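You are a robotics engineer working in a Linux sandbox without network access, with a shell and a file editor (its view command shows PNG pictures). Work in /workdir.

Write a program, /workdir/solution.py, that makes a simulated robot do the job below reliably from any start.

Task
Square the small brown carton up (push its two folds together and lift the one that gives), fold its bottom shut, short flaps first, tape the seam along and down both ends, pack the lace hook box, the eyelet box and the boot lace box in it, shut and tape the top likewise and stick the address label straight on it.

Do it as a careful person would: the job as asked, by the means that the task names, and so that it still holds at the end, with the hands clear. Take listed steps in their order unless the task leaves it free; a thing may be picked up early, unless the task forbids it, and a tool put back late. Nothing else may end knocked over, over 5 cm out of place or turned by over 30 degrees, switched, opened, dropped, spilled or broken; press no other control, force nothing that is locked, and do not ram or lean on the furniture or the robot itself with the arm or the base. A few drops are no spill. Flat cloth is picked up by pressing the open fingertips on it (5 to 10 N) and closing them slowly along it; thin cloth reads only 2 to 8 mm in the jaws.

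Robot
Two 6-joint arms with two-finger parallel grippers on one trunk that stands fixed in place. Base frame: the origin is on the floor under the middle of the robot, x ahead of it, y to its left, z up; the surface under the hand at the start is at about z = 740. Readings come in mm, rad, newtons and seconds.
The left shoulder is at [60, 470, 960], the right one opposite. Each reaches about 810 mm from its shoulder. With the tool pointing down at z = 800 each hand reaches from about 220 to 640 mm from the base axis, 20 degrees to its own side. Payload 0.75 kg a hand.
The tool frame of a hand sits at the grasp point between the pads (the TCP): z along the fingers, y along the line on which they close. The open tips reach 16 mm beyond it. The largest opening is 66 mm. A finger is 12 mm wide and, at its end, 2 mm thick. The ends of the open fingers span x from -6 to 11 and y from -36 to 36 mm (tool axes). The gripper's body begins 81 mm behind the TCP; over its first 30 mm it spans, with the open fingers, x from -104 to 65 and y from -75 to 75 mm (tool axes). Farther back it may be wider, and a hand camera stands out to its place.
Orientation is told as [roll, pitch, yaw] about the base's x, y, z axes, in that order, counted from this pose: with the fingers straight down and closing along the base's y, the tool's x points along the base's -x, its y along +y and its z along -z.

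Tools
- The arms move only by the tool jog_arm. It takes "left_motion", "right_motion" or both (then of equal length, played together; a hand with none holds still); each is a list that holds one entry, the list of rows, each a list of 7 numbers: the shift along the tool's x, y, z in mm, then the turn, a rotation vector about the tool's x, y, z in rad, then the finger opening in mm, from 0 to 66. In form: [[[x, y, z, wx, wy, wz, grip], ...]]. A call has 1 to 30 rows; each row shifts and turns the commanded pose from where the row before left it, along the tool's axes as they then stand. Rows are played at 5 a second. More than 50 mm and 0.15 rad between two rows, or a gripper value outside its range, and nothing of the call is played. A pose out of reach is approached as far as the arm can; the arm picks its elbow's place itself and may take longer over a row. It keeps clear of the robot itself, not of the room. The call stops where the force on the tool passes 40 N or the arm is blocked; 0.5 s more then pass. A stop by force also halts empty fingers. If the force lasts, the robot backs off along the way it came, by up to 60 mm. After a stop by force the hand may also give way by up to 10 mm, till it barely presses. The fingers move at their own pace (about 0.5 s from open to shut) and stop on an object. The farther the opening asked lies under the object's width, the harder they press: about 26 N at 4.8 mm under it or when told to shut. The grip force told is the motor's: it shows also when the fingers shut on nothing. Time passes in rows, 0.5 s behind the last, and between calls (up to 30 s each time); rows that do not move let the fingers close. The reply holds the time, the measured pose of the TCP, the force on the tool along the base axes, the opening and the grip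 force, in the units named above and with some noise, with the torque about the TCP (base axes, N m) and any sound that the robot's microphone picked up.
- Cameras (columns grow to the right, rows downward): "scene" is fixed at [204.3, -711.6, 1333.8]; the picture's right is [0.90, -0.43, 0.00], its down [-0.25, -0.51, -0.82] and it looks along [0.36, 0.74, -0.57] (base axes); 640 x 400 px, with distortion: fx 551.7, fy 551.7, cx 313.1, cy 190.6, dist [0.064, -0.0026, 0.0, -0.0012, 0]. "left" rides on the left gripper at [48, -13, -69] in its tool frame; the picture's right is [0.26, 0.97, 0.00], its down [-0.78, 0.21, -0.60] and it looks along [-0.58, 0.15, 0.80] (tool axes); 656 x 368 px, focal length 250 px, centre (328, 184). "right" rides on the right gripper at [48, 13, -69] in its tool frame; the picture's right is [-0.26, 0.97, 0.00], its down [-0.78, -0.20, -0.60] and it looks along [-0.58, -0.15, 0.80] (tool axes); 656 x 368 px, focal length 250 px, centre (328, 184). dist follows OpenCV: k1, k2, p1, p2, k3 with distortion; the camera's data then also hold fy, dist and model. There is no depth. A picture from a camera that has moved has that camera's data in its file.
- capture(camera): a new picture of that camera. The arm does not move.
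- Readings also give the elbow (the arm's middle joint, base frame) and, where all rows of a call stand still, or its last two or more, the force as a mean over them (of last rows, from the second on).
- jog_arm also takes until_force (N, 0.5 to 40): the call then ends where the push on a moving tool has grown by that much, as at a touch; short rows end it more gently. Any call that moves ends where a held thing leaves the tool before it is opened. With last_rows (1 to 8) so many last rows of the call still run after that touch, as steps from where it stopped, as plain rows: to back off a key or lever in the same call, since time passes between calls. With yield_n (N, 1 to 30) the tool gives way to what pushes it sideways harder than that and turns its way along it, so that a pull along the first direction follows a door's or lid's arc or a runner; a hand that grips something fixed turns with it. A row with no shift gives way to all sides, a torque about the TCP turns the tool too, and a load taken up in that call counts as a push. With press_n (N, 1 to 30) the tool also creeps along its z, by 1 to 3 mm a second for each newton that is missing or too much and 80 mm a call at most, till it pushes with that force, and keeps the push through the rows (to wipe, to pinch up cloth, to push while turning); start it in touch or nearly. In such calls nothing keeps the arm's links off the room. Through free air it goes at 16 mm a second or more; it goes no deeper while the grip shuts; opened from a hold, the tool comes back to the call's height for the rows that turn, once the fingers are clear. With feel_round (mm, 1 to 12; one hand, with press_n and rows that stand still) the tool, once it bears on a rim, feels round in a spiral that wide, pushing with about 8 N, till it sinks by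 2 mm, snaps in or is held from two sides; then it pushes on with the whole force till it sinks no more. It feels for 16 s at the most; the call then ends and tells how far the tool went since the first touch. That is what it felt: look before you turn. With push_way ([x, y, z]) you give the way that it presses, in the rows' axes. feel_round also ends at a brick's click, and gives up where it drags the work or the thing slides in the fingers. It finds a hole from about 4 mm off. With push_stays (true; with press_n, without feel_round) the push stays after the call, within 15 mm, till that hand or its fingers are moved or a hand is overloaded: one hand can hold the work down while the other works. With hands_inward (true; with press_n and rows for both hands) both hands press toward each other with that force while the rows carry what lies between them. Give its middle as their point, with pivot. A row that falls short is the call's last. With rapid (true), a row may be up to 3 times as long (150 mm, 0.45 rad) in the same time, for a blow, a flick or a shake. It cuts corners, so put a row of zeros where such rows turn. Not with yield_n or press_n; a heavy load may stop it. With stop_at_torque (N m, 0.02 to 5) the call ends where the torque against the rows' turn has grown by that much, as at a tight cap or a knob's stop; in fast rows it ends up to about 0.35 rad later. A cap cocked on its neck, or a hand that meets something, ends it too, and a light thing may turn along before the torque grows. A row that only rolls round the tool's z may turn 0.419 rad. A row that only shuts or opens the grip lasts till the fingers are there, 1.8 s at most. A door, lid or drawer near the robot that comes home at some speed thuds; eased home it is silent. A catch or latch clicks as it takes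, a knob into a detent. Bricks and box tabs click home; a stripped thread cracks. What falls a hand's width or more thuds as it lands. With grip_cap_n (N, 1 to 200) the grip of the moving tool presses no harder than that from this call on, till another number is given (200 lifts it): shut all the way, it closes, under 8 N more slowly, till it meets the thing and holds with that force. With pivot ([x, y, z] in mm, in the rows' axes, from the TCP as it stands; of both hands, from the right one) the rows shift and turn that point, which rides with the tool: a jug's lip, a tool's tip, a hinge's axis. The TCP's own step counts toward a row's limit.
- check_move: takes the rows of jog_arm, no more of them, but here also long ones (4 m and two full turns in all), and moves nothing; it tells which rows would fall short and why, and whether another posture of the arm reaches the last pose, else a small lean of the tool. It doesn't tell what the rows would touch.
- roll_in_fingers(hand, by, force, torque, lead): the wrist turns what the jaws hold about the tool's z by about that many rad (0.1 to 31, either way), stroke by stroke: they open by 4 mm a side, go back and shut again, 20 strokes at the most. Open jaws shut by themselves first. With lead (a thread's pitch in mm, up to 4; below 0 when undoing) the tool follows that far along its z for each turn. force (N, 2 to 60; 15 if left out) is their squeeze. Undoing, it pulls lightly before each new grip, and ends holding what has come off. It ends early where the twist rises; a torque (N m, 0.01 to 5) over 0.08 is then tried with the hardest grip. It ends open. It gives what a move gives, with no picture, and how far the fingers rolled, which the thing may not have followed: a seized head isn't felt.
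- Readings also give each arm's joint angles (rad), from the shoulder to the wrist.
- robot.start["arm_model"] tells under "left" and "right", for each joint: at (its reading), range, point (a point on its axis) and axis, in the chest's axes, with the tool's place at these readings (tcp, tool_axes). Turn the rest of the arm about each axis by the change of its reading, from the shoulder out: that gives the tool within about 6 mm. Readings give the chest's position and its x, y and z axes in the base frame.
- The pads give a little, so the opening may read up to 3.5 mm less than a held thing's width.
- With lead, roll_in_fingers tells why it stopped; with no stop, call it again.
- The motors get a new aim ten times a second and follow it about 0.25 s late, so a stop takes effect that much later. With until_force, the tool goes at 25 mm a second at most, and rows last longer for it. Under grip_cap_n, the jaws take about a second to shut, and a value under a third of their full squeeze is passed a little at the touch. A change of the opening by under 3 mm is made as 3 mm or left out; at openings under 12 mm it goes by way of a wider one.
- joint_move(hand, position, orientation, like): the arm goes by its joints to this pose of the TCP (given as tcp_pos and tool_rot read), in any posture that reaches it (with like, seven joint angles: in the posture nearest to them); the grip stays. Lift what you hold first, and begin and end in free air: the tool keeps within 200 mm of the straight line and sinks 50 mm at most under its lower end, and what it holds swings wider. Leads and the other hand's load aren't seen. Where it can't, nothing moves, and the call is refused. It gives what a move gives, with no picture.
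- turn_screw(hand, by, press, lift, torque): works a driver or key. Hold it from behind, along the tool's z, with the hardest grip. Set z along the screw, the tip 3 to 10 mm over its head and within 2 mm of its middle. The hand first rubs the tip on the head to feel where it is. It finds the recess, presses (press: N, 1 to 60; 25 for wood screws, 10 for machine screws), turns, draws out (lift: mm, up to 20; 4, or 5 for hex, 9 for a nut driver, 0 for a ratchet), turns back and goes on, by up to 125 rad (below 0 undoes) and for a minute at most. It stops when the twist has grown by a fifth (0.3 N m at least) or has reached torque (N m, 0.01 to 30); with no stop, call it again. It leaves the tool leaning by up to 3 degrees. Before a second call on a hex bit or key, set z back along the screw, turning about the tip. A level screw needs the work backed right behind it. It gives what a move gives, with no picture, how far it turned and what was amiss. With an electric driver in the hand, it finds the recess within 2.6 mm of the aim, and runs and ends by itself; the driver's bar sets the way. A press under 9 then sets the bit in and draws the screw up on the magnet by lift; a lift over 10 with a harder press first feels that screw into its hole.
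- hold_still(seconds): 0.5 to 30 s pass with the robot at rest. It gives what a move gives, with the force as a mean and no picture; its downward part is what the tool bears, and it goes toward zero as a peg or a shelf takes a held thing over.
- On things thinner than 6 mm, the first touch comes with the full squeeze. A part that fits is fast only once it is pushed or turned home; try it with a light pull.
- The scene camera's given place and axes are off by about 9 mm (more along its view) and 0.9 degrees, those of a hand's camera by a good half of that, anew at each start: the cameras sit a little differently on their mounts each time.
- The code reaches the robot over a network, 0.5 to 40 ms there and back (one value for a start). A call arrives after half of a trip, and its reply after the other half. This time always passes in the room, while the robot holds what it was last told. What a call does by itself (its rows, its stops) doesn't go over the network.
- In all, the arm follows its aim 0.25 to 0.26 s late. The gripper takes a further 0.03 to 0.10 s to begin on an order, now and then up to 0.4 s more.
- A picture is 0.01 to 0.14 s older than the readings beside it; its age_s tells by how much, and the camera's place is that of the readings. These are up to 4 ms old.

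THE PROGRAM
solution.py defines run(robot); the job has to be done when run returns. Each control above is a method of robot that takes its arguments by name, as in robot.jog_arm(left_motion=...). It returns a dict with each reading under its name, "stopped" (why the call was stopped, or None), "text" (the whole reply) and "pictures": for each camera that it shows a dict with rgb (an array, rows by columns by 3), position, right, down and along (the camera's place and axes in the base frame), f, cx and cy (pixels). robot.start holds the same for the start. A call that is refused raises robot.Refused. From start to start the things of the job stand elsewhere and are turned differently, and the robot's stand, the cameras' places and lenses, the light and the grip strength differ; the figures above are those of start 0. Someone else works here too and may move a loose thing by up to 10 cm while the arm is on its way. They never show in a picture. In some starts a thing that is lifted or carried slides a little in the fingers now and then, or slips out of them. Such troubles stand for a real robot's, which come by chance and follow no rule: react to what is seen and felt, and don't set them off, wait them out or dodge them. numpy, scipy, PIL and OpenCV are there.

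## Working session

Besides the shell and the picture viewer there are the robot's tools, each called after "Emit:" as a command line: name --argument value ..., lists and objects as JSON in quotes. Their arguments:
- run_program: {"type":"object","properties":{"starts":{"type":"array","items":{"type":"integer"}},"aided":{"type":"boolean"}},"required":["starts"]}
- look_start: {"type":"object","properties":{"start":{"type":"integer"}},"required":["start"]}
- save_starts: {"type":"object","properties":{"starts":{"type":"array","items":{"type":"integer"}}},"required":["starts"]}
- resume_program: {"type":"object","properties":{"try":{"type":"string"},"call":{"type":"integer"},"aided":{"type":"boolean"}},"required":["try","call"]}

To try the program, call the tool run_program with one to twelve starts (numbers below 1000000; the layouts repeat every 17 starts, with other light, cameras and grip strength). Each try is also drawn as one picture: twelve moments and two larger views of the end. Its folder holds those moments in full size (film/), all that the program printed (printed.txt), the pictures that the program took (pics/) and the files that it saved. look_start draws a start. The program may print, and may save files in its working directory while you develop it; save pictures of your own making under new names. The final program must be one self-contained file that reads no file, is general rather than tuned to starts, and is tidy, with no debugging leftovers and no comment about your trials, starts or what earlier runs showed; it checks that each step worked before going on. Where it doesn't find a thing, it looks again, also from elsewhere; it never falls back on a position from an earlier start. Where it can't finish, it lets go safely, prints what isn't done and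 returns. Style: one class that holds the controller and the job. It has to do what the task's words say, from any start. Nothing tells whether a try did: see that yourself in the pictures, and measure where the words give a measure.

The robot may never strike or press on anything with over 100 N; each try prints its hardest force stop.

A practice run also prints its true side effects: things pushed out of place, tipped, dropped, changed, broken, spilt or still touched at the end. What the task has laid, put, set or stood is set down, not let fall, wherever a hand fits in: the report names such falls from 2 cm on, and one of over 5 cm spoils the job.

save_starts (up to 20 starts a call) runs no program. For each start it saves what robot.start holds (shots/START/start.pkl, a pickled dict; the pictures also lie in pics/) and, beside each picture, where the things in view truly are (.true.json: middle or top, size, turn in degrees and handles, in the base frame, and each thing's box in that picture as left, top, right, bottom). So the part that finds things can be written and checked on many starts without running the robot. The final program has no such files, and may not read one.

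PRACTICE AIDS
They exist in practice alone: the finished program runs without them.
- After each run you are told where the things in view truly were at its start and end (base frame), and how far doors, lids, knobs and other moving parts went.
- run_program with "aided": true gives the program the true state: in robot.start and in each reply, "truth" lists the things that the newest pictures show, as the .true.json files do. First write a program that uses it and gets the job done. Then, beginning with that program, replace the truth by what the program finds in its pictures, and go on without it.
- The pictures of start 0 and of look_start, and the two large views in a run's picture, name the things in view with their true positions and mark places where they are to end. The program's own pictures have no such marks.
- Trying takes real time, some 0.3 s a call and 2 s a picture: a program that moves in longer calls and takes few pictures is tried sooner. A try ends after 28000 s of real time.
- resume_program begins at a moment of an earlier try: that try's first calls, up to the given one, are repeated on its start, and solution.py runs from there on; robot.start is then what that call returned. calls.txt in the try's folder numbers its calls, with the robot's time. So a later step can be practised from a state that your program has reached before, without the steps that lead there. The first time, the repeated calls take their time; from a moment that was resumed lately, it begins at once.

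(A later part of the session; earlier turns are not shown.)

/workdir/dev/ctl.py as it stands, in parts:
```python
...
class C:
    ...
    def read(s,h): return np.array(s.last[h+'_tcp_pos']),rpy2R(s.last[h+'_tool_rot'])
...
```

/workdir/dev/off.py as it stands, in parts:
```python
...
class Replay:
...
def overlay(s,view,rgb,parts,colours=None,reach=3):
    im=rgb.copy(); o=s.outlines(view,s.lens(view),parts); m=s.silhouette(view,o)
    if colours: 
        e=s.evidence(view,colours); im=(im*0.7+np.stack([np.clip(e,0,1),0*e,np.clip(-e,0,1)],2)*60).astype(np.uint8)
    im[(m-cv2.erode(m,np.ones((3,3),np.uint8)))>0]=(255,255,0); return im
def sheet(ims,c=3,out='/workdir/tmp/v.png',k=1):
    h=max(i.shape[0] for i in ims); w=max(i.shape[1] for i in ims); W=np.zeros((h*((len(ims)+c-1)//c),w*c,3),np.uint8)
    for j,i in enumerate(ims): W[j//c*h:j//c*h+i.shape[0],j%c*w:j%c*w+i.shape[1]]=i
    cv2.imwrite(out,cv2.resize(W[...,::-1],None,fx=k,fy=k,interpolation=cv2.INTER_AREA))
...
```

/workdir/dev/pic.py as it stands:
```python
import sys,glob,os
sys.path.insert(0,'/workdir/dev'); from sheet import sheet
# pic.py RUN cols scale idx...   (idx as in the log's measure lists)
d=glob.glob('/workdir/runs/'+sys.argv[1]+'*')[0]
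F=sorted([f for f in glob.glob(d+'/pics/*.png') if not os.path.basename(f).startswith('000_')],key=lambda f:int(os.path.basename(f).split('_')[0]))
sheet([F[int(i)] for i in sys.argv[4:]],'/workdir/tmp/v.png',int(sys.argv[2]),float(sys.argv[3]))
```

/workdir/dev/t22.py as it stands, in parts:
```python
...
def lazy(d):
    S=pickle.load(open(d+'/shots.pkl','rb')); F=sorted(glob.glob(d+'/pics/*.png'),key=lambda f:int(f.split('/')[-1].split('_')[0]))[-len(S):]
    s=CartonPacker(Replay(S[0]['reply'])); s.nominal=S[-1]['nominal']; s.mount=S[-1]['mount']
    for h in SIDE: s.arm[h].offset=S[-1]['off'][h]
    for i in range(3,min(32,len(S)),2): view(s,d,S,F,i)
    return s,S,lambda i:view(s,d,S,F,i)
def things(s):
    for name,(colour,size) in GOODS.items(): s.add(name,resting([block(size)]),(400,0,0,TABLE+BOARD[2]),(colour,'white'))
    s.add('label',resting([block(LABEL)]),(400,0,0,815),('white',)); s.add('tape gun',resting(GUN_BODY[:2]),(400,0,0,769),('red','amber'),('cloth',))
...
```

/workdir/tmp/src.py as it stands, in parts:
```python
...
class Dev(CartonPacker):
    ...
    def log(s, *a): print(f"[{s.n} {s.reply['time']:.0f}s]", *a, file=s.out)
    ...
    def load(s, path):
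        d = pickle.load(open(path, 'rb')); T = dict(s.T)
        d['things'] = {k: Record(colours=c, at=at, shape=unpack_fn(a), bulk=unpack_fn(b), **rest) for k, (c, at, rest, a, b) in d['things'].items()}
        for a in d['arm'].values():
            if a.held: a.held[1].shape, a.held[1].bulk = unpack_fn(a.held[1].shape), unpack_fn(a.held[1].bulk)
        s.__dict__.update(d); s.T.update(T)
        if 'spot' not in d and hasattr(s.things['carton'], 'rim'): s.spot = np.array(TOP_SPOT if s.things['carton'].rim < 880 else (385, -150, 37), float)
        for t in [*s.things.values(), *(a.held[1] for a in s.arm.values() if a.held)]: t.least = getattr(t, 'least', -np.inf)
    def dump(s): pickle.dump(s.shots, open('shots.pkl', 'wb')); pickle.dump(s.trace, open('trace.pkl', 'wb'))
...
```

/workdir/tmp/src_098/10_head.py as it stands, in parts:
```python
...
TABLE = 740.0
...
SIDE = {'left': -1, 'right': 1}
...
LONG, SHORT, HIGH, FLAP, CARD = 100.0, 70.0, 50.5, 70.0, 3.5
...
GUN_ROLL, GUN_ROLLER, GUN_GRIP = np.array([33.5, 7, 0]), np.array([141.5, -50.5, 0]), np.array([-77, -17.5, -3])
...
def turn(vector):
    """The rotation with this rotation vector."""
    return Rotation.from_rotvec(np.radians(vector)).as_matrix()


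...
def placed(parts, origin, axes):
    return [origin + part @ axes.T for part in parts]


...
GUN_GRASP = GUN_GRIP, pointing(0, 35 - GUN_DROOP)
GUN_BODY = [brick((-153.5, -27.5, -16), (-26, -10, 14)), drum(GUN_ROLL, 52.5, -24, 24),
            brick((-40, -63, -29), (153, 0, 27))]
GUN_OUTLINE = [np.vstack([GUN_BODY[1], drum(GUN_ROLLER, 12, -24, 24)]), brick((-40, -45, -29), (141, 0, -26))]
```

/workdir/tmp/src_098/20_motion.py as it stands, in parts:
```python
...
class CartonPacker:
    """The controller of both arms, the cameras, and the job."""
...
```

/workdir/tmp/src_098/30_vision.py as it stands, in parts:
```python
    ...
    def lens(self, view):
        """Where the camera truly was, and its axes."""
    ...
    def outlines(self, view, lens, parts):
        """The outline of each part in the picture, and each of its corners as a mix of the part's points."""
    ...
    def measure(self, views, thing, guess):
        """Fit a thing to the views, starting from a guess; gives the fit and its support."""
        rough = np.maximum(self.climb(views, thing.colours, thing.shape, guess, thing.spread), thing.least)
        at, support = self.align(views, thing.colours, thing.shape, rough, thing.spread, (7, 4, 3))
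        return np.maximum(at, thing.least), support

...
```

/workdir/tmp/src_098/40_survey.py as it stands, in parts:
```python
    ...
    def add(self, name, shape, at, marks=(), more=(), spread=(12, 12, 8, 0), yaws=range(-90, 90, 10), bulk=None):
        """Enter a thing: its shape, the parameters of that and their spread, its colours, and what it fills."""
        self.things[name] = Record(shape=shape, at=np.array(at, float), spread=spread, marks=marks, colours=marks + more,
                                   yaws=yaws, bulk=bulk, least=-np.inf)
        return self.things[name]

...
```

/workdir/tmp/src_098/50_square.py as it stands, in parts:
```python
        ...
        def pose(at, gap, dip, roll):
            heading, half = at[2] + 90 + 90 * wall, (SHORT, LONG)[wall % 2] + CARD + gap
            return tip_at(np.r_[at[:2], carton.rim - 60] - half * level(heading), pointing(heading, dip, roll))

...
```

```bash
cd /workdir && cat > dev/t50.py <<'E'
import sys,glob,re
for d in sorted(sum((glob.glob('/workdir/runs/'+a+'*') for a in sys.argv[1:]),[])):
    L=open(d+'/log.txt').read().split('\n'); last=''; st=''
    for i,l in enumerate(L):
        if '=====' in l: st=l.split()[-1]
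        m=re.search(r'ROLLER\[([^]]*)\] turned\[([^]]*)\]',l)
        if m: last=m.groups()
        if "measure ('card', 'amber', 'red', 'cloth')" in l:
            a=re.search(r'\[(\d+)\] from .* to (\[.*\]) sup (\S+)',l); off=-3-float(L[i+1].split()[-1])
            print(d[-12:],st,a[1],re.sub(' +',' ',a[2]),a[3],'off %.1f'%off,'TRUE',last[0].split()[1],'turned',last[1].split()[1], 'TROUBLE' if 'TROUBLE' in L[i+2] else '')
E
python3 dev/t50.py 097 098; cat dev/t22.py | head -30
```

```text
097_start170 tape1 60 [ 0.7 3.3 -9.7 3.6] 0.71 off -0.4 TRUE 2.8 turned 0.9 
097_start170 tape1 72 [ 0.5 3.7 -4.8 1.3] 0.74 off -5.5 TRUE -2.7 turned 0 
097_start171 tape1 59 [ 0.6 -1.5 -7.6 -1. ] 0.80 off -12.2 TRUE -12.3 turned -1.4 
097_start171 tape2 102 [-0.1 -0.4 -9.7 -1. ] 0.92 off -16.3 TRUE -14.6 turned -2.2 
097_start174 tape1 60 [ 1.3 -0.8 0.3 -3.3] 0.77 off -13.0 TRUE 5.7 turned 1.3 
097_start174 tape1 69 [ 0.4 -1.2 0.1 -5.1] 0.77 off -20.7 TRUE -0.1 turned 0.4 
097_start174 tape1 78 [ 0.3 -0.7 0.3 -2. ] 0.81 off -9.1 TRUE 0.4 turned 0.6 
097_start174 tape2 126 [ 0.4 4.2 0.5 -2.9] 0.71 off -17.6 TRUE -3 turned 0.7 
097_start175 tape1 57 [-1.7 3.5 -0.9 -0.1] 0.90 off -7.1 TRUE -5.6 turned -1 
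097_start177 tape1 76 [-0.1 1.1 -1.8 0.5] 0.86 off -4.4 TRUE -7.8 turned -0.9 
097_start180 tape1 60 [ 1. -0.3 2.6 -2.5] 0.87 off -8.6 TRUE -2.4 turned 0.2 
097_start181 tape1 85 [ 0.2 1.4 -2.9 3.2] 0.77 off 4.8 TRUE 8.7 turned 2.6 
097_start181 tape2 136 [ 0.2 2.6 -1.7 5.1] 0.80 off 13.2 TRUE 6.2 turned 2.1 
097_start182 tape1 69 [ 0.1 1.2 0.5 -3.2] 0.89 off -17.0 TRUE -4.9 turned -0.1 
097_start182 tape2 134 [-3.2 1.4 1.7 0.6] 0.83 off -2.2 TRUE 9.7 turned 2 
097_start183 tape1 65 [0.8 0.7 1.9 3. ] 0.78 off 14.0 TRUE 12.7 turned 2 
097_start183 tape2 114 [-0.4 1.6 0.7 1.1] 0.74 off 0.8 TRUE 0.1 turned -0.2 
097_start184 tape1 58 [ 0.6 -0.2 1. 1.7] 0.89 off 4.5 TRUE 3.3 turned 1 
097_start185 tape1 60 [ 0.3 -0.8 -1.1 1.7] 0.86 off 3.7 TRUE 6.8 turned 1.5 
097_start185 tape2 96 [ 0. -0.5 2.2 4.8] 0.87 off 17.2 TRUE 17.4 turned 4.1 
097_start186 tape1 70 [ 0.5 -1.5 -2.8 0.3] 0.87 off -2.2 TRUE 5 turned 1.1 
098_start187 tape1 61 [ 1.2 3.4 -0.2 0.8] 0.66 off -1.3 TRUE -1.3 turned -0 
098_start187 tape2 112 [1.3 4.1 0.2 3.9] 0.99 off 8.7 TRUE 9.5 turned 2.2 
098_start187 tape2 135 [ 0. 1. -0.1 0.9] 0.91 off -0.4 TRUE -0.8 turned 0.2 
098_start188 tape1 58 [ 1.5 1.9 -2.7 -3.8] 0.90 off -21.3 TRUE -19.2 turned -2.8 
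098_start188 tape1 67 [ 0.9 -0.3 -0.8 -0.1] 0.75 off -2.3 TRUE -2.3 turned 0 
098_start189 tape1 61 [ 2.2 -1. -1.6 -1.4] 0.73 off -8.5 TRUE -1.2 turned 0.8 
098_start189 tape2 112 [ 2.7 -1.4 -0.2 -0.1] 0.74 off 0.4 TRUE 1.1 turned 1.2 
098_start190 tape1 67 [ 0.5 0.9 15. 15.7] 0.98 off 0.0 TRUE 68.4 turned 10 TROUBLE
098_start190 tape1 84 [ 0.4 0.9 -7. 0.5] 0.91 off -8.0 TRUE 1.1 turned -0.3 
098_start190 tape2 146 [0.8 1.5 1.8 2.3] 0.95 off 5.9 TRUE 8.9 turned 2 
098_start191 tape1 61 [ 0. -3.2 -3.6 -2.2] 0.78 off -11.6 TRUE -0.3 turned 0.3 
098_start191 tape2 100 [-1. 1. 1.4 2.9] 0.67 off 7.4 TRUE 13.6 turned 3.8 
098_start192 tape1 58 [-0.2 1.7 -4.3 0.3] 0.87 off -8.1 TRUE -6.6 turned -0.7 
098_start192 tape2 97 [-0.8 1. -2.3 -0.1] 0.90 off -6.9 TRUE -4 turned -0.2 
098_start193 tape1 71 [-0.5 2.7 0.2 -1.7] 0.90 off -11.1 TRUE 12.9 turned 3.1 
098_start193 tape2 111 [ 0.7 7.8 -0.2 -14.2] 0.74 off 0.0 TRUE 7.9 turned 2.2 TROUBLE
098_start193 tape2 120 [ 0.5 7.2 0. -13.4] 0.72 off 0.0 TRUE 19.8 turned 4.5 TROUBLE
098_start193 tape2 129 [ 0.6 8.6 -0.1 -15.6] 0.74 off 0.0 TRUE 2.8 turned 0.6 TROUBLE
098_start193 tape2 138 [ 0.8 7.6 -0.1 -16.1] 0.69 off 0.0 TRUE 11.7 turned 2.4 TROUBLE
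098_start193 tape2 147 [ 0.5 6.6 -0.1 -11.9] 0.65 off -49.0 TRUE 18.9 turned 3.6 
098_start194 tape1 61 [ 1.8 0.7 -0.9 0.2] 0.79 off -1.3 TRUE 2.3 turned 0.4 
098_start194 tape2 101 [ 1.9 4.8 -0.1 -0.2] 0.78 off -4.2 TRUE 4.6 turned 1.3 
098_start195 tape1 59 [-1. -2.2 -6. -0.1] 0.85 off -8.8 TRUE 3.3 turned 0.7 
098_start195 tape2 99 [-1.5 1.7 -2.2 0.2] 0.87 off -7.3 TRUE -1.9 turned 0 
098_start196 tape1 67 [-1.5 -3. 3.1 -0.1] 0.85 off 1.1 TRUE 5.1 turned 1.9 
098_start196 tape2 107 [-0.5 0.1 -6.7 0.5] 0.86 off -6.9 TRUE -10.7 turned -0.7 
098_start197 tape1 64 [-0.3 -0.9 -6.6 0.7] 0.88 off -7.6 TRUE -8.5 turned -1.2 
098_start198 tape1 67 [ 0.4 -0.1 0.2 -0.7] 0.82 off -4.4 TRUE 6.1 turned 1.7 
098_start198 tape2 110 [ 0. 3.6 -0.1 -2.2] 0.70 off -12.5 TRUE -6.1 turned -0.8 
exec(open('/workdir/dev/off.py').read())
import re
def view(s,d,S,F,i):
    x=S[i]; rgb=cv2.imread(F[i])[...,::-1].copy(); s.reply=x['reply']; v=replay(s,{'pictures':{x['cam']:{**x['pic'],'rgb':rgb}}}); v.rgb=rgb; return v
def lazy(d):
    S=pickle.load(open(d+'/shots.pkl','rb')); F=sorted(glob.glob(d+'/pics/*.png'),key=lambda f:int(f.split('/')[-1].split('_')[0]))[-len(S):]
    s=CartonPacker(Replay(S[0]['reply'])); s.nominal=S[-1]['nominal']; s.mount=S[-1]['mount']
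    for h in SIDE: s.arm[h].offset=S[-1]['off'][h]
    for i in range(3,min(32,len(S)),2): view(s,d,S,F,i)
    return s,S,lambda i:view(s,d,S,F,i)
def things(s):
    for name,(colour,size) in GOODS.items(): s.add(name,resting([block(size)]),(400,0,0,TABLE+BOARD[2]),(colour,'white'))
    s.add('label',resting([block(LABEL)]),(400,0,0,815),('white',)); s.add('tape gun',resting(GUN_BODY[:2]),(400,0,0,769),('red','amber'),('cloth',))
if __name__=='__main__':
  for d in sorted(glob.glob('/workdir/runs/090_start*')):
    s,S,V=lazy(d); things(s); out=[]
    for l in open(d+'/log.txt'):
        m=re.search(r'measure (label|tape gun|\w+ \w*\s?box) \[(\d+)\] from \[([^]]*)\] to \[([^]]*)\].*TRUE \[([^]]*)\]',l)
        if not m: continue
        at=np.array(m[4].split(),float); tr=np.array(m[5].split(','),float)
        if at[1]<-120 and m[1]!='tape gun': continue
        t=s.things[m[1]]; v=V(int(m[2])); a,sup=s.align([v],t.colours,t.shape,at,(12,12,8,12),(7,4,3))
        out.append(f"{m[1][:4]}/{v.camera[0]} dz{a[3]-at[3]:.0f} ({sup:.1f})")
    print(d[-3:],' | '.join(out))
```

```bash
cd /workdir && python3 dev/pic.py 098_start193 1 2 111
```

```text
(no output)
```

View /workdir/tmp/v.png

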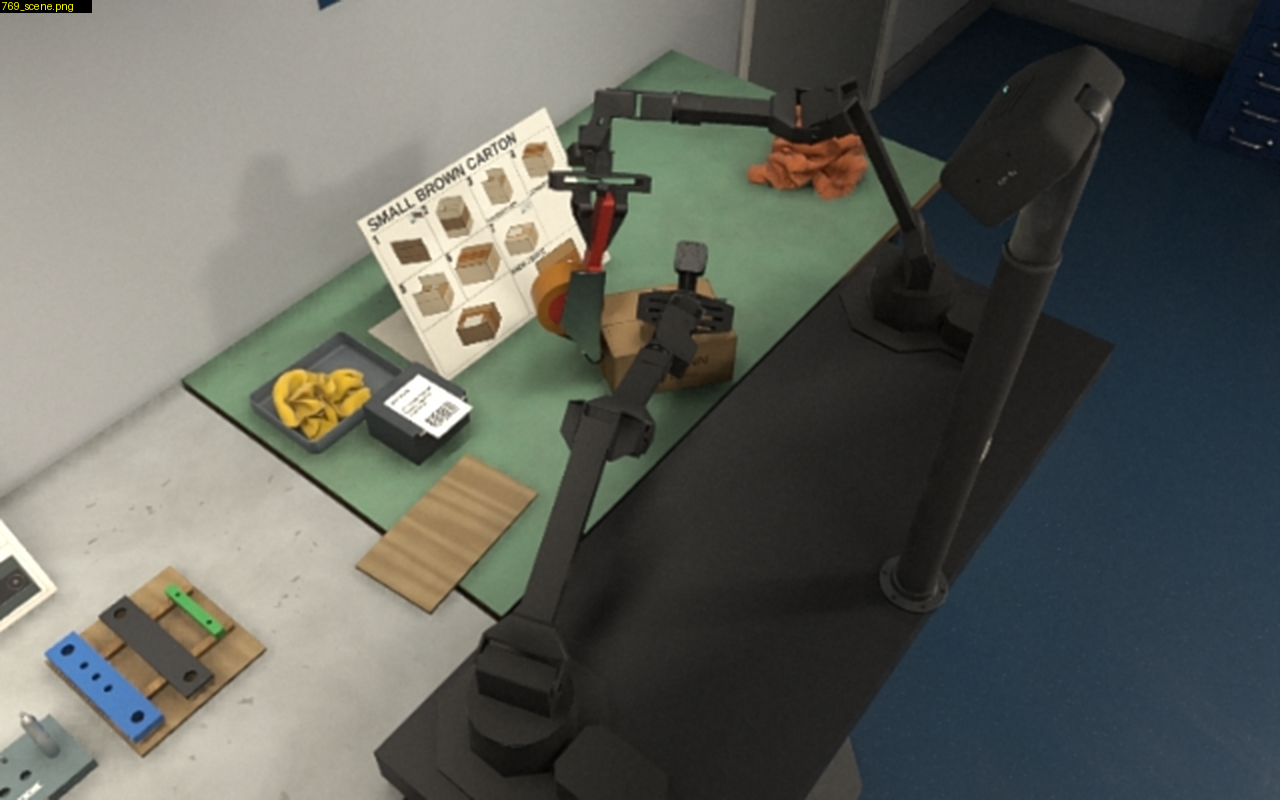

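```bash
cd /workdir && cat dev/off.py | head -30; cat > dev/t51.py <<'E'
exec(open('/workdir/dev/t22.py').read().split("if __name__")[0])
from PIL import Image
CASES=[]
for d in sorted(sum((glob.glob('/workdir/runs/'+a+'*') for a in ('093','095','097','098')),[])):
  try: s,S,V=lazy(d)
  except Exception as e: print(d,e); continue
  L=open(d+'/log.txt').read().split('\n')
  for i,x in enumerate(S):
    if not(x['stage']=='sight' and x['cam']=='scene'): continue
    v=V(i); v.scores={}
    tr=[re.search(r'ROLLER\[([^]]*)\] turned\[([^]]*)\]',l) for l in L if l.startswith('[') and 'ROLLER' in l and x['n']-3<=int(l[1:].split()[0])<x['n']]
    if not tr: continue
    ms=[l for l in L if "measure ('card', 'amber', 'red', 'cloth') [%d]"%i in l]
    CASES.append(dict(name=d[-12:],i=i,v=v,reply=x['reply'],at=x['things']['carton'],up=x['T']['small brown carton']['centre'][2]>830,nominal=s.nominal,mount=x['mount'],off=x['off'],true=np.array(tr[-1][1].split(),float),turned=np.array(tr[-1][2].split(),float),log=ms and ms[0]))
pickle.dump(CASES,open('/workdir/tmp/sight.pkl','wb')); print(len(CASES))
for c in CASES[::3]: print(c['name'],c['up'],c['nominal']['scene'][0],c['at'])
E
python3 dev/t51.py
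```

```text
import pickle,glob,time,sys,numpy as np,cv2
np.set_printoptions(precision=1,suppress=True,linewidth=220)
src=''.join(open(f).read() for f in sorted(glob.glob('/workdir/src/[1-8]*.py')))
exec(compile(src,'SRC','exec'),globals())
class Replay:
    class Refused(Exception): pass
    def __init__(s,start): s.start=start
    def capture(s,camera): return s.next
def replay(s,reply):
    s.robot.next=reply; return s.snap(next(iter(reply['pictures'])))
def overlay(s,view,rgb,parts,colours=None,reach=3):
    im=rgb.copy(); o=s.outlines(view,s.lens(view),parts); m=s.silhouette(view,o)
    if colours: 
        e=s.evidence(view,colours); im=(im*0.7+np.stack([np.clip(e,0,1),0*e,np.clip(-e,0,1)],2)*60).astype(np.uint8)
    im[(m-cv2.erode(m,np.ones((3,3),np.uint8)))>0]=(255,255,0); return im
def sheet(ims,c=3,out='/workdir/tmp/v.png',k=1):
    h=max(i.shape[0] for i in ims); w=max(i.shape[1] for i in ims); W=np.zeros((h*((len(ims)+c-1)//c),w*c,3),np.uint8)
    for j,i in enumerate(ims): W[j//c*h:j//c*h+i.shape[0],j%c*w:j%c*w+i.shape[1]]=i
    cv2.imwrite(out,cv2.resize(W[...,::-1],None,fx=k,fy=k,interpolation=cv2.INTER_AREA))
def load_run(d):
    """views of a dev run, with the calibration that held at its end"""
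    S=pickle.load(open(d+'/shots.pkl','rb')); F=sorted(glob.glob(d+'/pics/*.png'),key=lambda f:int(f.split('/')[-1].split('_')[0]))[-len(S):]
    s=CartonPacker(Replay(S[0]['reply'])); s.nominal=S[-1]['nominal']; s.mount=S[-1]['mount']; V=[]
    for h in SIDE: s.arm[h].offset=S[-1]['off'][h]
    for x,f in zip(S,F):
        assert x['cam'] in f.split('/')[-1],(x['cam'],f)
        rgb=cv2.imread(f)[...,::-1].copy(); s.reply=x['reply']; v=replay(s,{'pictures':{x['cam']:{**x['pic'],'rgb':rgb}}}); v.rgb=rgb; v.T=x['T']; v.shot=x; V.append(v)
    return s,V
def classes(v):
    pal={'mat':(60,140,90),'card':(190,140,80),'white':(230,230,230),'red':(255,0,0),'amber':(255,150,0),'yellow':(255,255,0),'green':(0,255,0),'blue':(0,0,255),'cloth':(255,0,255)}
50
097_start170 True [ 241.2 -718.5 1340.5] [ 382.9 -163.5   38.3   87.    90.    90.    90.    90. ]
097_start171 False [ 247.5 -710.6 1415.6] [ 363.2 -185.    55.    90.2   90.    90.    90.    90. ]
097_start174 True [-339.8  638.7 2124.5] [ 376.8 -177.3   47.4   86.2   83.6   90.    90.    90. ]
097_start177 True [ 207.1 -617.  1428.6] [ 388.8 -128.4   38.4   87.    90.    90.    90.    90. ]
097_start181 False [ 130.3 -698.7 1835.6] [ 368.6 -179.5   54.3   89.7   90.    90.    90.    90. ]
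097_start183 True [ 149.9  433.7 1540.4] [ 384.2 -184.6   33.5   85.8   90.    90.    90.    90. ]
097_start185 True [ 151.9 -801.  1341.3] [ 383.  -192.9   33.3   87.1   82.6   90.    90.    90. ]
098_start187 True [ -20.3 -946.4 2139.8] [ 392.1 -159.    39.2   85.4   90.    90.    90.    90. ]
098_start188 True [  90.7 -713.8 1337.5] [ 380.2 -181.3   37.9   86.6   90.    90.    90.    90. ]
098_start189 False [ -300.8 -1095.3  1937.1] [ 369.8 -176.6   55.    94.3   90.    90.    90.    90. ]
098_start190 False [ 301.6 -730.  1573.3] [ 377.6 -169.4   53.1   92.2   90.    90.    90.    90. ]
098_start192 True [  257.7 -1024.6  1636. ] [ 385.3 -193.7   35.3   85.9   90.    90.    90.    90. ]
098_start193 False [-399.   884.5 2084. ] [ 356.4 -199.5   53.3   92.1   90.    90.    90.    90. ]
098_start193 False [-399.   884.5 2084. ] [ 356.3 -199.6   53.3   92.3   90.    90.    90.    90. ]
098_start194 False [ 128.4  647.8 1403.3] [ 356.2 -190.2   51.6   91.3   90.    90.    90.    90. ]
098_start196 True [  64.8 -789.6 1380.4] [ 384.5 -191.2   33.6   86.9   90.    90.    90.    90. ]
098_start198 True [-340.4  845.3 2011.8] [ 401.9 -154.9   34.2   86.7   90.    90.    90.    90. ]
```

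```bash
cd /workdir && grep -n "def stands" -A8 src/*.py; cat > dev/t52.py <<'E'
exec(open('/workdir/dev/off.py').read())
from PIL import Image
C=pickle.load(open('/workdir/tmp/sight.pkl','rb'))
def setup(c):
    s=CartonPacker(Replay(c['reply'])); s.nominal=c['nominal']; s.mount=c['mount']
    for h in SIDE: s.arm[h].offset=c['off'][h]
    s.reply=c['reply']; s.snap=lambda cam:c['v']
    s.add('carton',upturned_carton if c['up'] else upright_carton,c['at'].copy(),('card',))
    s.things['carton'].rim=TABLE+FLAP+2*HIGH if c['up'] else TABLE+CARD+2*HIGH-1
    s.aside=-3; s.retries=9; return s
if __name__=='__main__':
  ims=[]
  for c in C:
    s=setup(c); v=c['v']; p,R=s.pose('right'); G=R@GUN_GRASP[1].T@turn(c['turned']); parts=placed(GUN_OUTLINE+GUN_BODY[:1],p-G@GUN_GRIP,G)
    if c['nominal']['scene'][0][1]<0 and len(ims)%8!=7: continue
    k=3*np.linalg.norm(s.lens(v)[0]-p)/1500*550/v.f; im=cv2.resize(v.rgb,None,fx=k,fy=k,interpolation=cv2.INTER_CUBIC); raw=im.copy()
    O=s.outlines(v,s.lens(v),parts)
    for px,_ in O: cv2.polylines(im,[np.round((px+.5)*k-.5).astype(np.int32)],True,(0,255,255),1)
    m=(O[0][0].mean(0)*k).astype(int); P=lambda im:np.pad(im,((200,200),(200,200),(0,0)))[m[1]+200-150:m[1]+200+90,m[0]+200-80:m[0]+200+100]
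    t=np.vstack([P(raw),P(im)]).copy(); cv2.putText(t,c['name'][-3:]+' %d'%c['i'],(2,12),0,.45,(255,255,0)); ims.append(t)
  print(len(ims)); sheet(ims[:16],8)
E
python3 dev/t52.py
```

```text
src/50_square.py:233:    def stands(self, shape, at, rim):
src/50_square.py-234-        """Note that the carton now stands with open flaps, whose long creases are at this height."""
src/50_square.py-235-        self.add('carton', shape, at, ('card',), ('amber',), (12, 12, 6, 5, 15, 15, 15, 15), range(-30, 150, 10)).rim = rim
src/50_square.py-236-        self.spot = None
src/50_square.py-237-
src/50_square.py-238-    def working_ways(self, at):
src/50_square.py-239-        """The tightest ways that the hands take at the carton if it stands here: in taping it and clamping it."""
src/50_square.py-240-        with self.supposing('carton', at):
src/50_square.py-241-            flap, aside, (dips,), (roll,) = LONG_PUSHERS['left']
23
```

View /workdir/tmp/v.png

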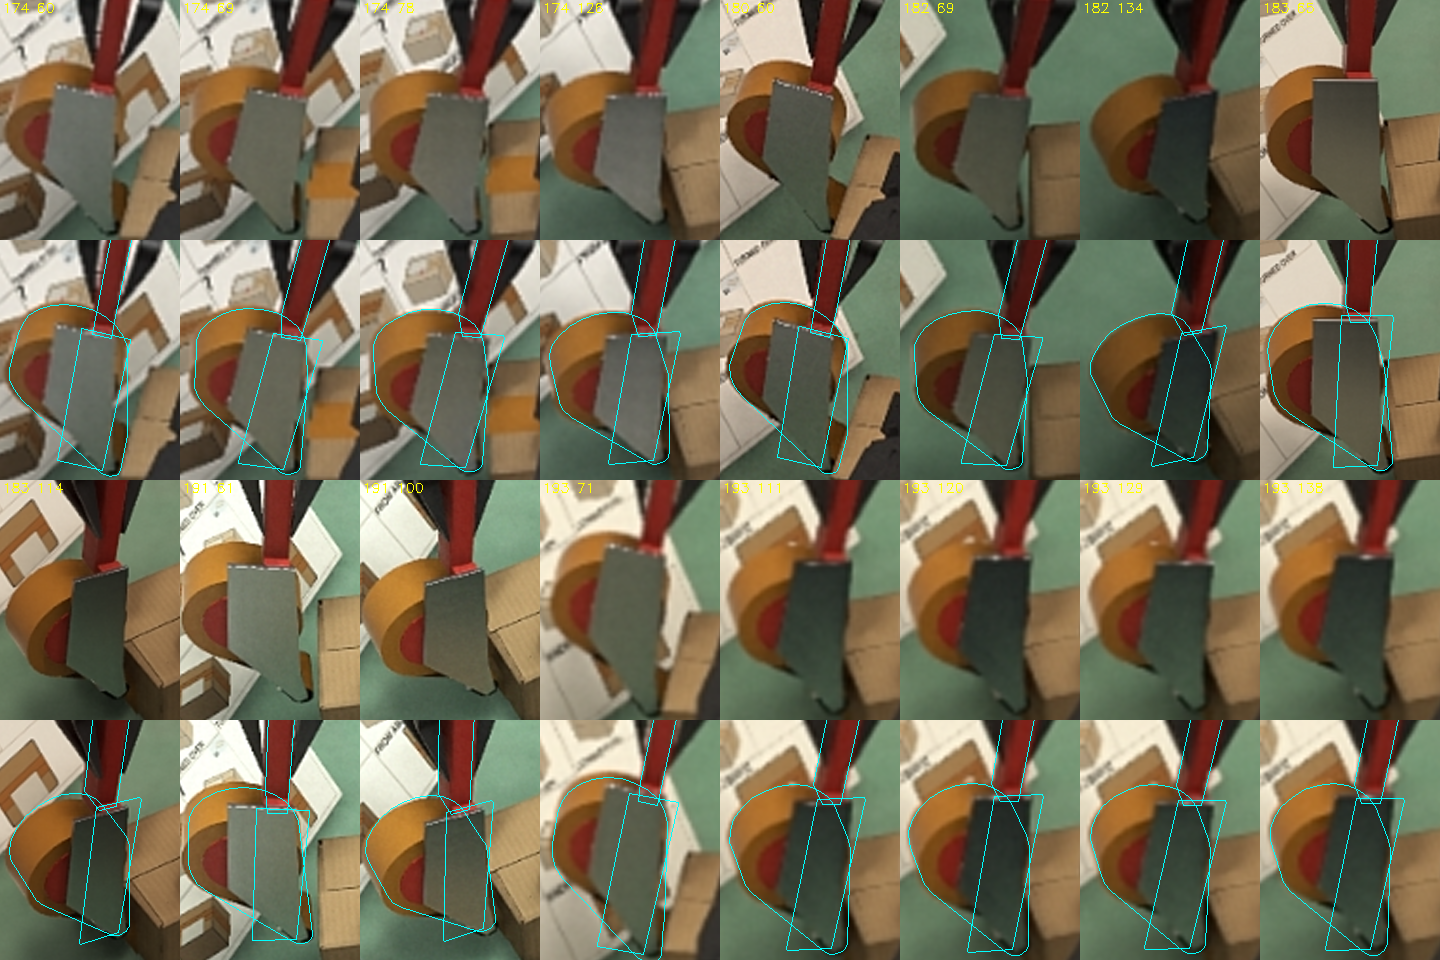

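```bash
cd /workdir; python3 - <<'E'
import glob,re,pickle,numpy as np
# pictures by the right camera while the gun is held
for d in sorted(glob.glob('/workdir/runs/0[4-9]*_start*')):
    try: S=pickle.load(open(d+'/shots.pkl','rb'))
    except Exception: continue
    k=[i for i,x in enumerate(S) if x['cam']=='right' and 18<x['reply']['right_width']<25 and x['reply']['right_grasp_force']>15]
    if k: print(d[-12:],k[:12])
E
cat runs/09[3578]*/log.txt | grep -o "turned\[[^]]*\]" | tr -d '[]' | awk '{y=($1=="turned")?$3:$2; b=int((y+100)/2)*2-100; h[b]++} END{for(k in h) print k,h[k]}' | sort -n | tr '\n' ';'
```

```text
s/073_start5 [14]
s/074_start5 [3]
s/075_start5 [5]
s/076_start5 [5]
s/077_start5 [1]
s/078_start5 [1]
/089_start11 [52]
/089_start12 [63, 64, 66, 70, 71, 76, 77, 81, 82, 84]
/089_start16 [57, 58, 60, 64, 65, 69, 70, 74, 75, 77]
/089_start19 [49, 50, 52, 56, 57, 61, 62, 66, 67, 69]
/089_start20 [61, 62, 64, 68, 69, 73, 74, 78, 79, 81]
/089_start23 [97, 98, 100, 104, 105, 109, 110, 114, 115, 117]
/089_start26 [51, 52, 54, 58, 66, 67, 69, 73, 74, 79, 80, 84]
/089_start27 [44, 45, 47, 51, 52, 56, 57, 61, 62, 64, 73, 74]
/089_start32 [52, 53, 55, 59, 60, 64, 65, 69, 70, 72]
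s/089_start4 [48, 49, 51, 55, 56, 61, 62, 66, 67, 69]
s/089_start7 [47, 48, 50, 54, 55, 59, 60, 64, 65, 67]
s/089_start8 [54, 55, 57, 61, 62, 66, 67, 71, 72, 74]
094_start142 [0, 1, 2, 3]
096_start153 [16, 18]
097_start181 [137, 140]
-170 2;-70 1;-68 2;-64 2;-62 1;-52 8;-50 8;-48 1;-46 4;-42 1;-20 2;-18 2;-16 12;-14 11;-12 34;-10 20;-8 34;-6 132;-4 213;-2 1334;0 1744;2 510;4 115;6 56;8 73;10 23;12 17;14 21;34 1;36 1;38 1;84 2;148 1;150 1;
```

```bash
cd /workdir && python3 dev/pic.py 089_start12 2 1 63 64 66 70 && cp tmp/v.png tmp/v1.png && grep -n "ROLLER" runs/089_start12/log.txt | head -5 | cut -c1-250; grep -c "" runs/089_start12/log.txt
```

```text
142:[287 565s]    .exp:2006  R tip[638.6 -565.5 838.3] m[-0.5 1.7 -0.4] F[ 6 -3 -14] w21.7 g33.1 ROLLER[-401.3 -277.3 -91.4] turned[0.6 4.4 -0.4] axle[-0.5 56.4] 
144:[301 585s]    .set_down:474  R tip[640.2 -571.4 793.5] m[0.4 -4.2 0.5] F[-5 1 6] w21.7 g33.0 ROLLER[-416.1 -300.4 -131.9] turned[0.7 4.3 -1.2] axle[-1 57.2] TRUE [ 332.6 -166.2  857. ] -89.0 tilt 88 W 85.5 {}
145:[302 586s]    .settle:470  R tip[639.9 -565.2 788.8] m[0.2 2 -4.2] F[ 4 -2 -18] w21.7 g32.8 ROLLER[-411 -300.7 -137.6] turned[1.8 4.3 -1.4] axle[-1.9 57.1] 
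146:[303 586s]    .settle:470  R tip[639.9 -564.1 792 ] m[0.2 3.1 -1 ] F[ 5  0 -19] w21.7 g32.8 ROLLER[-410.2 -300.3 -130.6] turned[-2  4.2 -1.4] axle[2.2 57.1] 
147:[304 587s]    .settle:470  R tip[639.9 -568.5 795.6] m[0.1 -1.3 2.6] F[3 -2 -2] w21.7 g32.3 ROLLER[-414.2 -300.9 -128.7] turned[-0.7 4.2 -1.2] axle[0.8 57.1] 
217
```

View /workdir/tmp/v1.png

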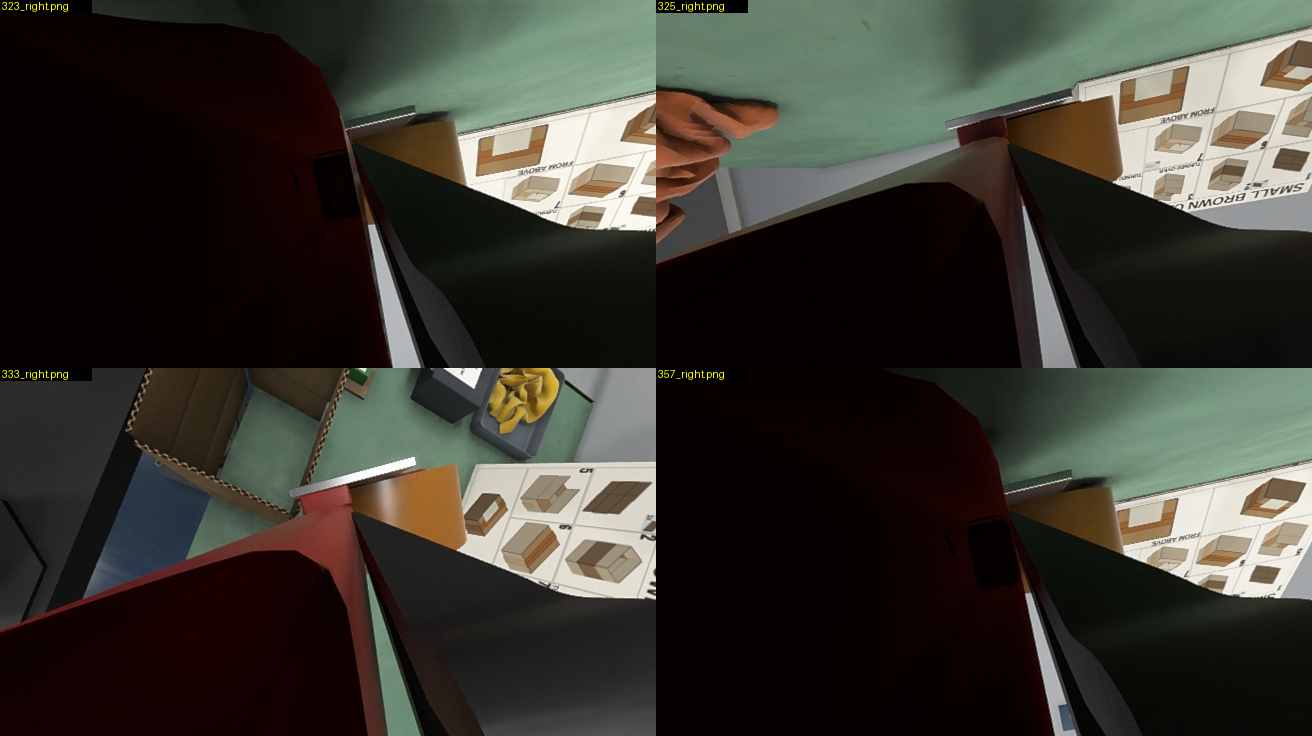

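```bash
cd /workdir && cat > dev/t53.py <<'E'
exec(open('/workdir/dev/t22.py').read().split("if __name__")[0])
CASES=[]
def turned(s,g):
    c = np.array(g['centre'], float); d = np.array(g['handles'][0]) - c; G0 = s.pose('right')[1] @ GUN_GRASP[1].T
    def f(w):
        G = turn(w) @ G0; y = np.radians(g['yaw'])
        return np.r_[(G @ [-93.4, -17.5, 0] - d) / .5, (np.degrees(np.arccos(np.clip(G[2, 2], -1, 1))) - g['tilt']) / .3, (G[1, 0] * np.cos(y) - G[0, 0] * np.sin(y)) / (.005 * np.hypot(G[0, 0], G[1, 0]) + 1e-3)]
    w = least_squares(f, np.zeros(3)).x; G=turn(w)@G0
    return w@G0,(c+G@GUN_GRIP-s.pose('right')[0])@G0,(c+G@GUN_ROLLER-s.pose('right')[0])@G0-(GUN_ROLLER-GUN_GRIP)
for d in sorted(sum((glob.glob('/workdir/runs/'+a+'*') for a in sys.argv[1:]),[])):
  try: s,S,V=lazy(d)
  except Exception as e: print(d,e); continue
  for i,x in enumerate(S):
    r=x['reply']
    if not(x['cam']=='right' and 18<r['right_width']<25 and r['right_grasp_force']>15 and 'red tape gun' in x['fresh']): continue
    v=V(i); g=x['T']['red tape gun']
    if g['centre'][2]<785 or 'handles' not in g: continue
    w,sh,ro=turned(s,g)
    CASES.append(dict(name=d[-12:],i=i,v=v,reply=r,nominal=s.nominal,mount=x['mount'],off=x['off'],turned=w,shift=sh,roller=ro,tilt=g['tilt']))
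pickle.dump(CASES,open('/workdir/tmp/sight2.pkl','wb')); print(len(CASES))
for c in CASES[::2]: print(c['name'],c['i'],c['tilt'],c['turned'],c['shift'],c['roller'])
E
python3 dev/t53.py 089 097_start181 096_start153 | head -50
```

```text
78
/089_start12 64 10 [ 0.6  2.8 -0.4] [-6.8 -1.   1.4] [-7.1 -2.5 -9.5]
/089_start12 71 10 [ 0.9  3.2 -0.9] [-10.3  -0.1   0.7] [-11.1  -3.3 -11.8]
/089_start12 82 26 [-5.4 18.9  0.2] [-2.5 -0.5  3.1] [-12.7  -2.8 -64.8]
/089_start16 58 8 [ 2.   1.1 -1.3] [-13.5  -4.1  -1.1] [-14.3  -9.   -6.5]
/089_start16 65 8 [ 1.9  0.9 -1.1] [-12.   -4.2  -1.1] [-12.6  -8.3  -5.8]
/089_start16 75 2 [ 0.1 -4.8 -1. ] [-12.9  -4.9   0.5] [-14.6  -8.8  18.8]
/089_start19 50 0 [-0.3 -7.1  1.5] [-2.  13.4  0.1] [-3.3 19.1 27.2]
/089_start19 57 1 [ 0.4 -6.9  4.1] [-4.2 12.4 -2.1] [-4.3 28.  24. ]
/089_start19 67 1 [-0.2 -6.1  0.9] [ 0.9 12.7  3.7] [-0.2 16.3 27.2]
/089_start20 62 1 [-0.1 -6.  -0.1] [-10.6   0.9  -0. ] [-12.1   0.5  22.7]
/089_start20 69 2 [-0.9 -5.  -0.6] [-8.9  0.8  1.6] [-10.4  -1.2  21. ]
/089_start20 79 4 [-1.4 -3.2  0.1] [-0.3  1.3  5.4] [-0.8  1.9 18.4]
/089_start23 98 7 [-1.2 -0.6  0.1] [-9.1 -0.2  0.5] [-9.   0.4  3.4]
/089_start23 105 2 [ 0.5 -5.2  0.6] [-13.4   0.4  -1.5] [-14.3   2.5  18. ]
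/089_start23 115 0 [ 0.4 -7.1  0.4] [-12.7   0.3   2.2] [-14.4   1.8  28.9]
/089_start26 52 0 [-0.2 -7.4 -0.2] [-6.7 -0.2 -1.5] [-9.  -0.7 26.8]
/089_start26 67 0 [ 0.  -7.4 -0.7] [-6.5  0.1 -1.1] [-9.1 -2.5 27. ]
/089_start26 74 5 [ 0.2 -1.9 -0.2] [-1.5 -0.2  2.7] [-1.8 -1.   9.9]
/089_start26 85 2 [ 0.2 -5.1  0.4] [-3.8 -0.7  3.6] [-4.8  0.6 23. ]
/089_start27 45 7 [ 0.9 -0.5 -0.6] [-15.3  -5.7  -1.7] [-15.6  -7.9  -0.3]
/089_start27 52 7 [ 1.3 -0.3 -0.7] [-14.4  -5.8  -2.2] [-14.8  -8.5  -1.8]
/089_start27 62 1 [ 0.9 -6.8 -1.2] [-15.4  -5.2   2.5] [-18.1 -10.1  27.7]
/089_start27 74 6 [ 1.1 -1.3 -0.5] [-13.5  -5.6  -0.4] [-13.9  -7.7   4. ]
/089_start27 81 1 [ 1.  -7.1 -1. ] [-17.8  -5.6  -2.9] [-20.4  -9.8  23.3]
/089_start27 91 1 [-0.2 -6.  -0.6] [-14.8  -5.5   4.7] [-16.6  -7.6  27.5]
/089_start32 53 1 [ 0.6 -6.3 -0.6] [-21.3  -5.8  -3.8] [-23.3  -8.1  19.7]
/089_start32 60 2 [-0.6 -4.6  0.1] [-20.5  -6.   -5. ] [-21.4  -5.4  13. ]
/089_start32 70 2 [ 1.2 -8.3  0.2] [-20.9  -5.1  -0.3] [-23.5  -4.7  30.7]
s/089_start4 49 6 [ 1.2 -1.4  0.8] [-8.3  4.9  1. ] [-8.   7.7  5.6]
s/089_start4 56 2 [ 0.9 -5.6  3.5] [-15.4   3.5  -0.4] [-15.2  16.8  20.7]
s/089_start4 67 3 [-1.5 -3.9  0.8] [-7.   4.7  4.7] [-7.3  8.1 20.4]
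s/089_start7 48 6 [-1.7 -1.5 -1. ] [-15.6  -1.9   1.3] [-16.4  -5.7   7.8]
s/089_start7 55 0 [-0.2 -7.1  0.1] [-19.2  -2.9  -0.5] [-21.2  -2.2  26.5]
s/089_start7 65 1 [ 0.2 -6.4 -0.8] [-17.1  -2.5   1.9] [-19.3  -5.8  26. ]
s/089_start8 55 4 [-0.6 -2.8 -0.3] [-7.3  0.1 -3.9] [-7.9 -0.8  7.2]
s/089_start8 62 1 [ 0.6 -7.1  1.8] [-8.4 -0.6 -0.8] [-9.5  6.  25.7]
s/089_start8 72 5 [ 0.3 -2.5 -0.4] [-3.3  0.4  5.8] [-3.8 -1.  15.2]
096_start153 16 90 [ 0.2 -0.  -0.3] [-1.4  3.   3.3] [-1.6  2.   3.2]
097_start181 137 125 [ 0.7 89.2 -1. ] [23.7 -3.5 -8.2] [-189.5   -4.3 -229.5]
```

```bash
cd /workdir && cat > dev/t54.py <<'E'
exec(open('/workdir/dev/off.py').read())
C=pickle.load(open('/workdir/tmp/sight2.pkl','rb'))
def setup(c):
    s=CartonPacker(Replay(c['reply'])); s.nominal=c['nominal']; s.mount=c['mount']
    for h in SIDE: s.arm[h].offset=c['off'][h]
    s.reply=c['reply']; return s
ims=[]; E=[]
for c in C:
    if abs(c['turned'][1])>30: continue
    s=setup(c); v=c['v']; p,R=s.pose('right')
    def gun(at):
        G=R@GUN_GRASP[1].T@turn([0,at[0],at[1]]); return p-G@(GUN_GRIP-[at[2],0,0]),G
    shape=lambda at: placed(GUN_BODY[1:2],*gun(at))
    th=Record(shape=shape,colours=('amber',),spread=(4,2,5),least=-np.inf)
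    at,sup=s.measure([v],th,np.zeros(3)); o,G=gun(at); off=((o+G@GUN_ROLLER-p)@R@GUN_GRASP[1].T-(GUN_ROLLER-GUN_GRIP))[2]
    E.append((off,c['roller'][2],at[0],c['turned'][1],sup))
    if len(E)%4==1:
        im=overlay(s,v,v.rgb,shape(at),th.colours)[20:240,250:560].copy(); cv2.putText(im,'%s %.0f/%.0f %.1f'%(c['name'][-3:],off,c['roller'][2],sup),(2,12),0,.45,(255,255,255)); ims.append(im)
E=np.array(E); print(np.c_[E[:,0],E[:,1]].T.round()); print(E[:,4].round(1)); print('err',(E[:,0]-E[:,1]).mean(),(E[:,0]-E[:,1]).std(),'swing',(E[:,2]-E[:,3]).mean(),(E[:,2]-E[:,3]).std()); sheet(ims[:20],5)
E
python3 dev/t54.py
```

```text
[[-25.  -0. -27. -61. -63. -11.   8. -12.  -1.  16.  13.  24.  28.  14.   7.  30.  25.  15.  31.  17.  -1.  14.  16.   2.  31.  20.  -3.  38.  31.  20.  18.  19.  22.  13.  -4.  28.  29.  11.  10.   6.  32.  47.  38.
   15.  15.  31.  33.  46.  46.  13.  67.  -0.  -0.  34.  77.   5.   4.   5. -18.  53.  18.   7.  30.  26.  -2.  30.  27.  -8.  14.  23. 241. 267.  37.   3.  55.]
 [-10. -21. -12. -58. -65.  -6.  -3.  -6.   3.  19.  19.  27.  23.  24.  11.  27.  14.  23.  16.  21.   6.  18.  10.   3.  -1.  18.  -3.  29.  21.  27.  29.  27.  30.  10.   2.  23.  28.  -0.   4.  -2.  25.  28.  25.
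    4.   8.  23.  24.  27.  31.  20.  17.  13.   0.  31.  30.   6.  -0.  21.  -6.  20.  10.   8.   8.  26.   1.  26.  27.   7.   5.  26.   3.  15.  14.   3.  11.]]
[0.5 0.4 0.5 0.4 0.4 0.8 0.3 0.7 0.8 0.8 0.5 0.6 0.4 0.4 0.7 0.8 0.5 0.8 0.3 0.9 0.6 0.7 0.7 0.6 0.3 0.6 0.6 0.4 0.7 0.5 0.4 0.4 0.4 0.6 0.7 0.5 0.5 0.8 0.6 0.8 0.6 0.3 0.5 0.7 0.6 0.6 0.7 0.3 0.5 0.6 0.4 0.5 0.6 0.8
 0.3 0.8 0.5 0.4 0.7 0.  0.4 0.9 0.5 0.8 0.8 0.9 0.8 0.  0.  0.  0.  0.  0.  0.5 0.3]
err 10.588730246462784 41.043781780101945 swing -2.2603781621021777 10.465712868703235
```

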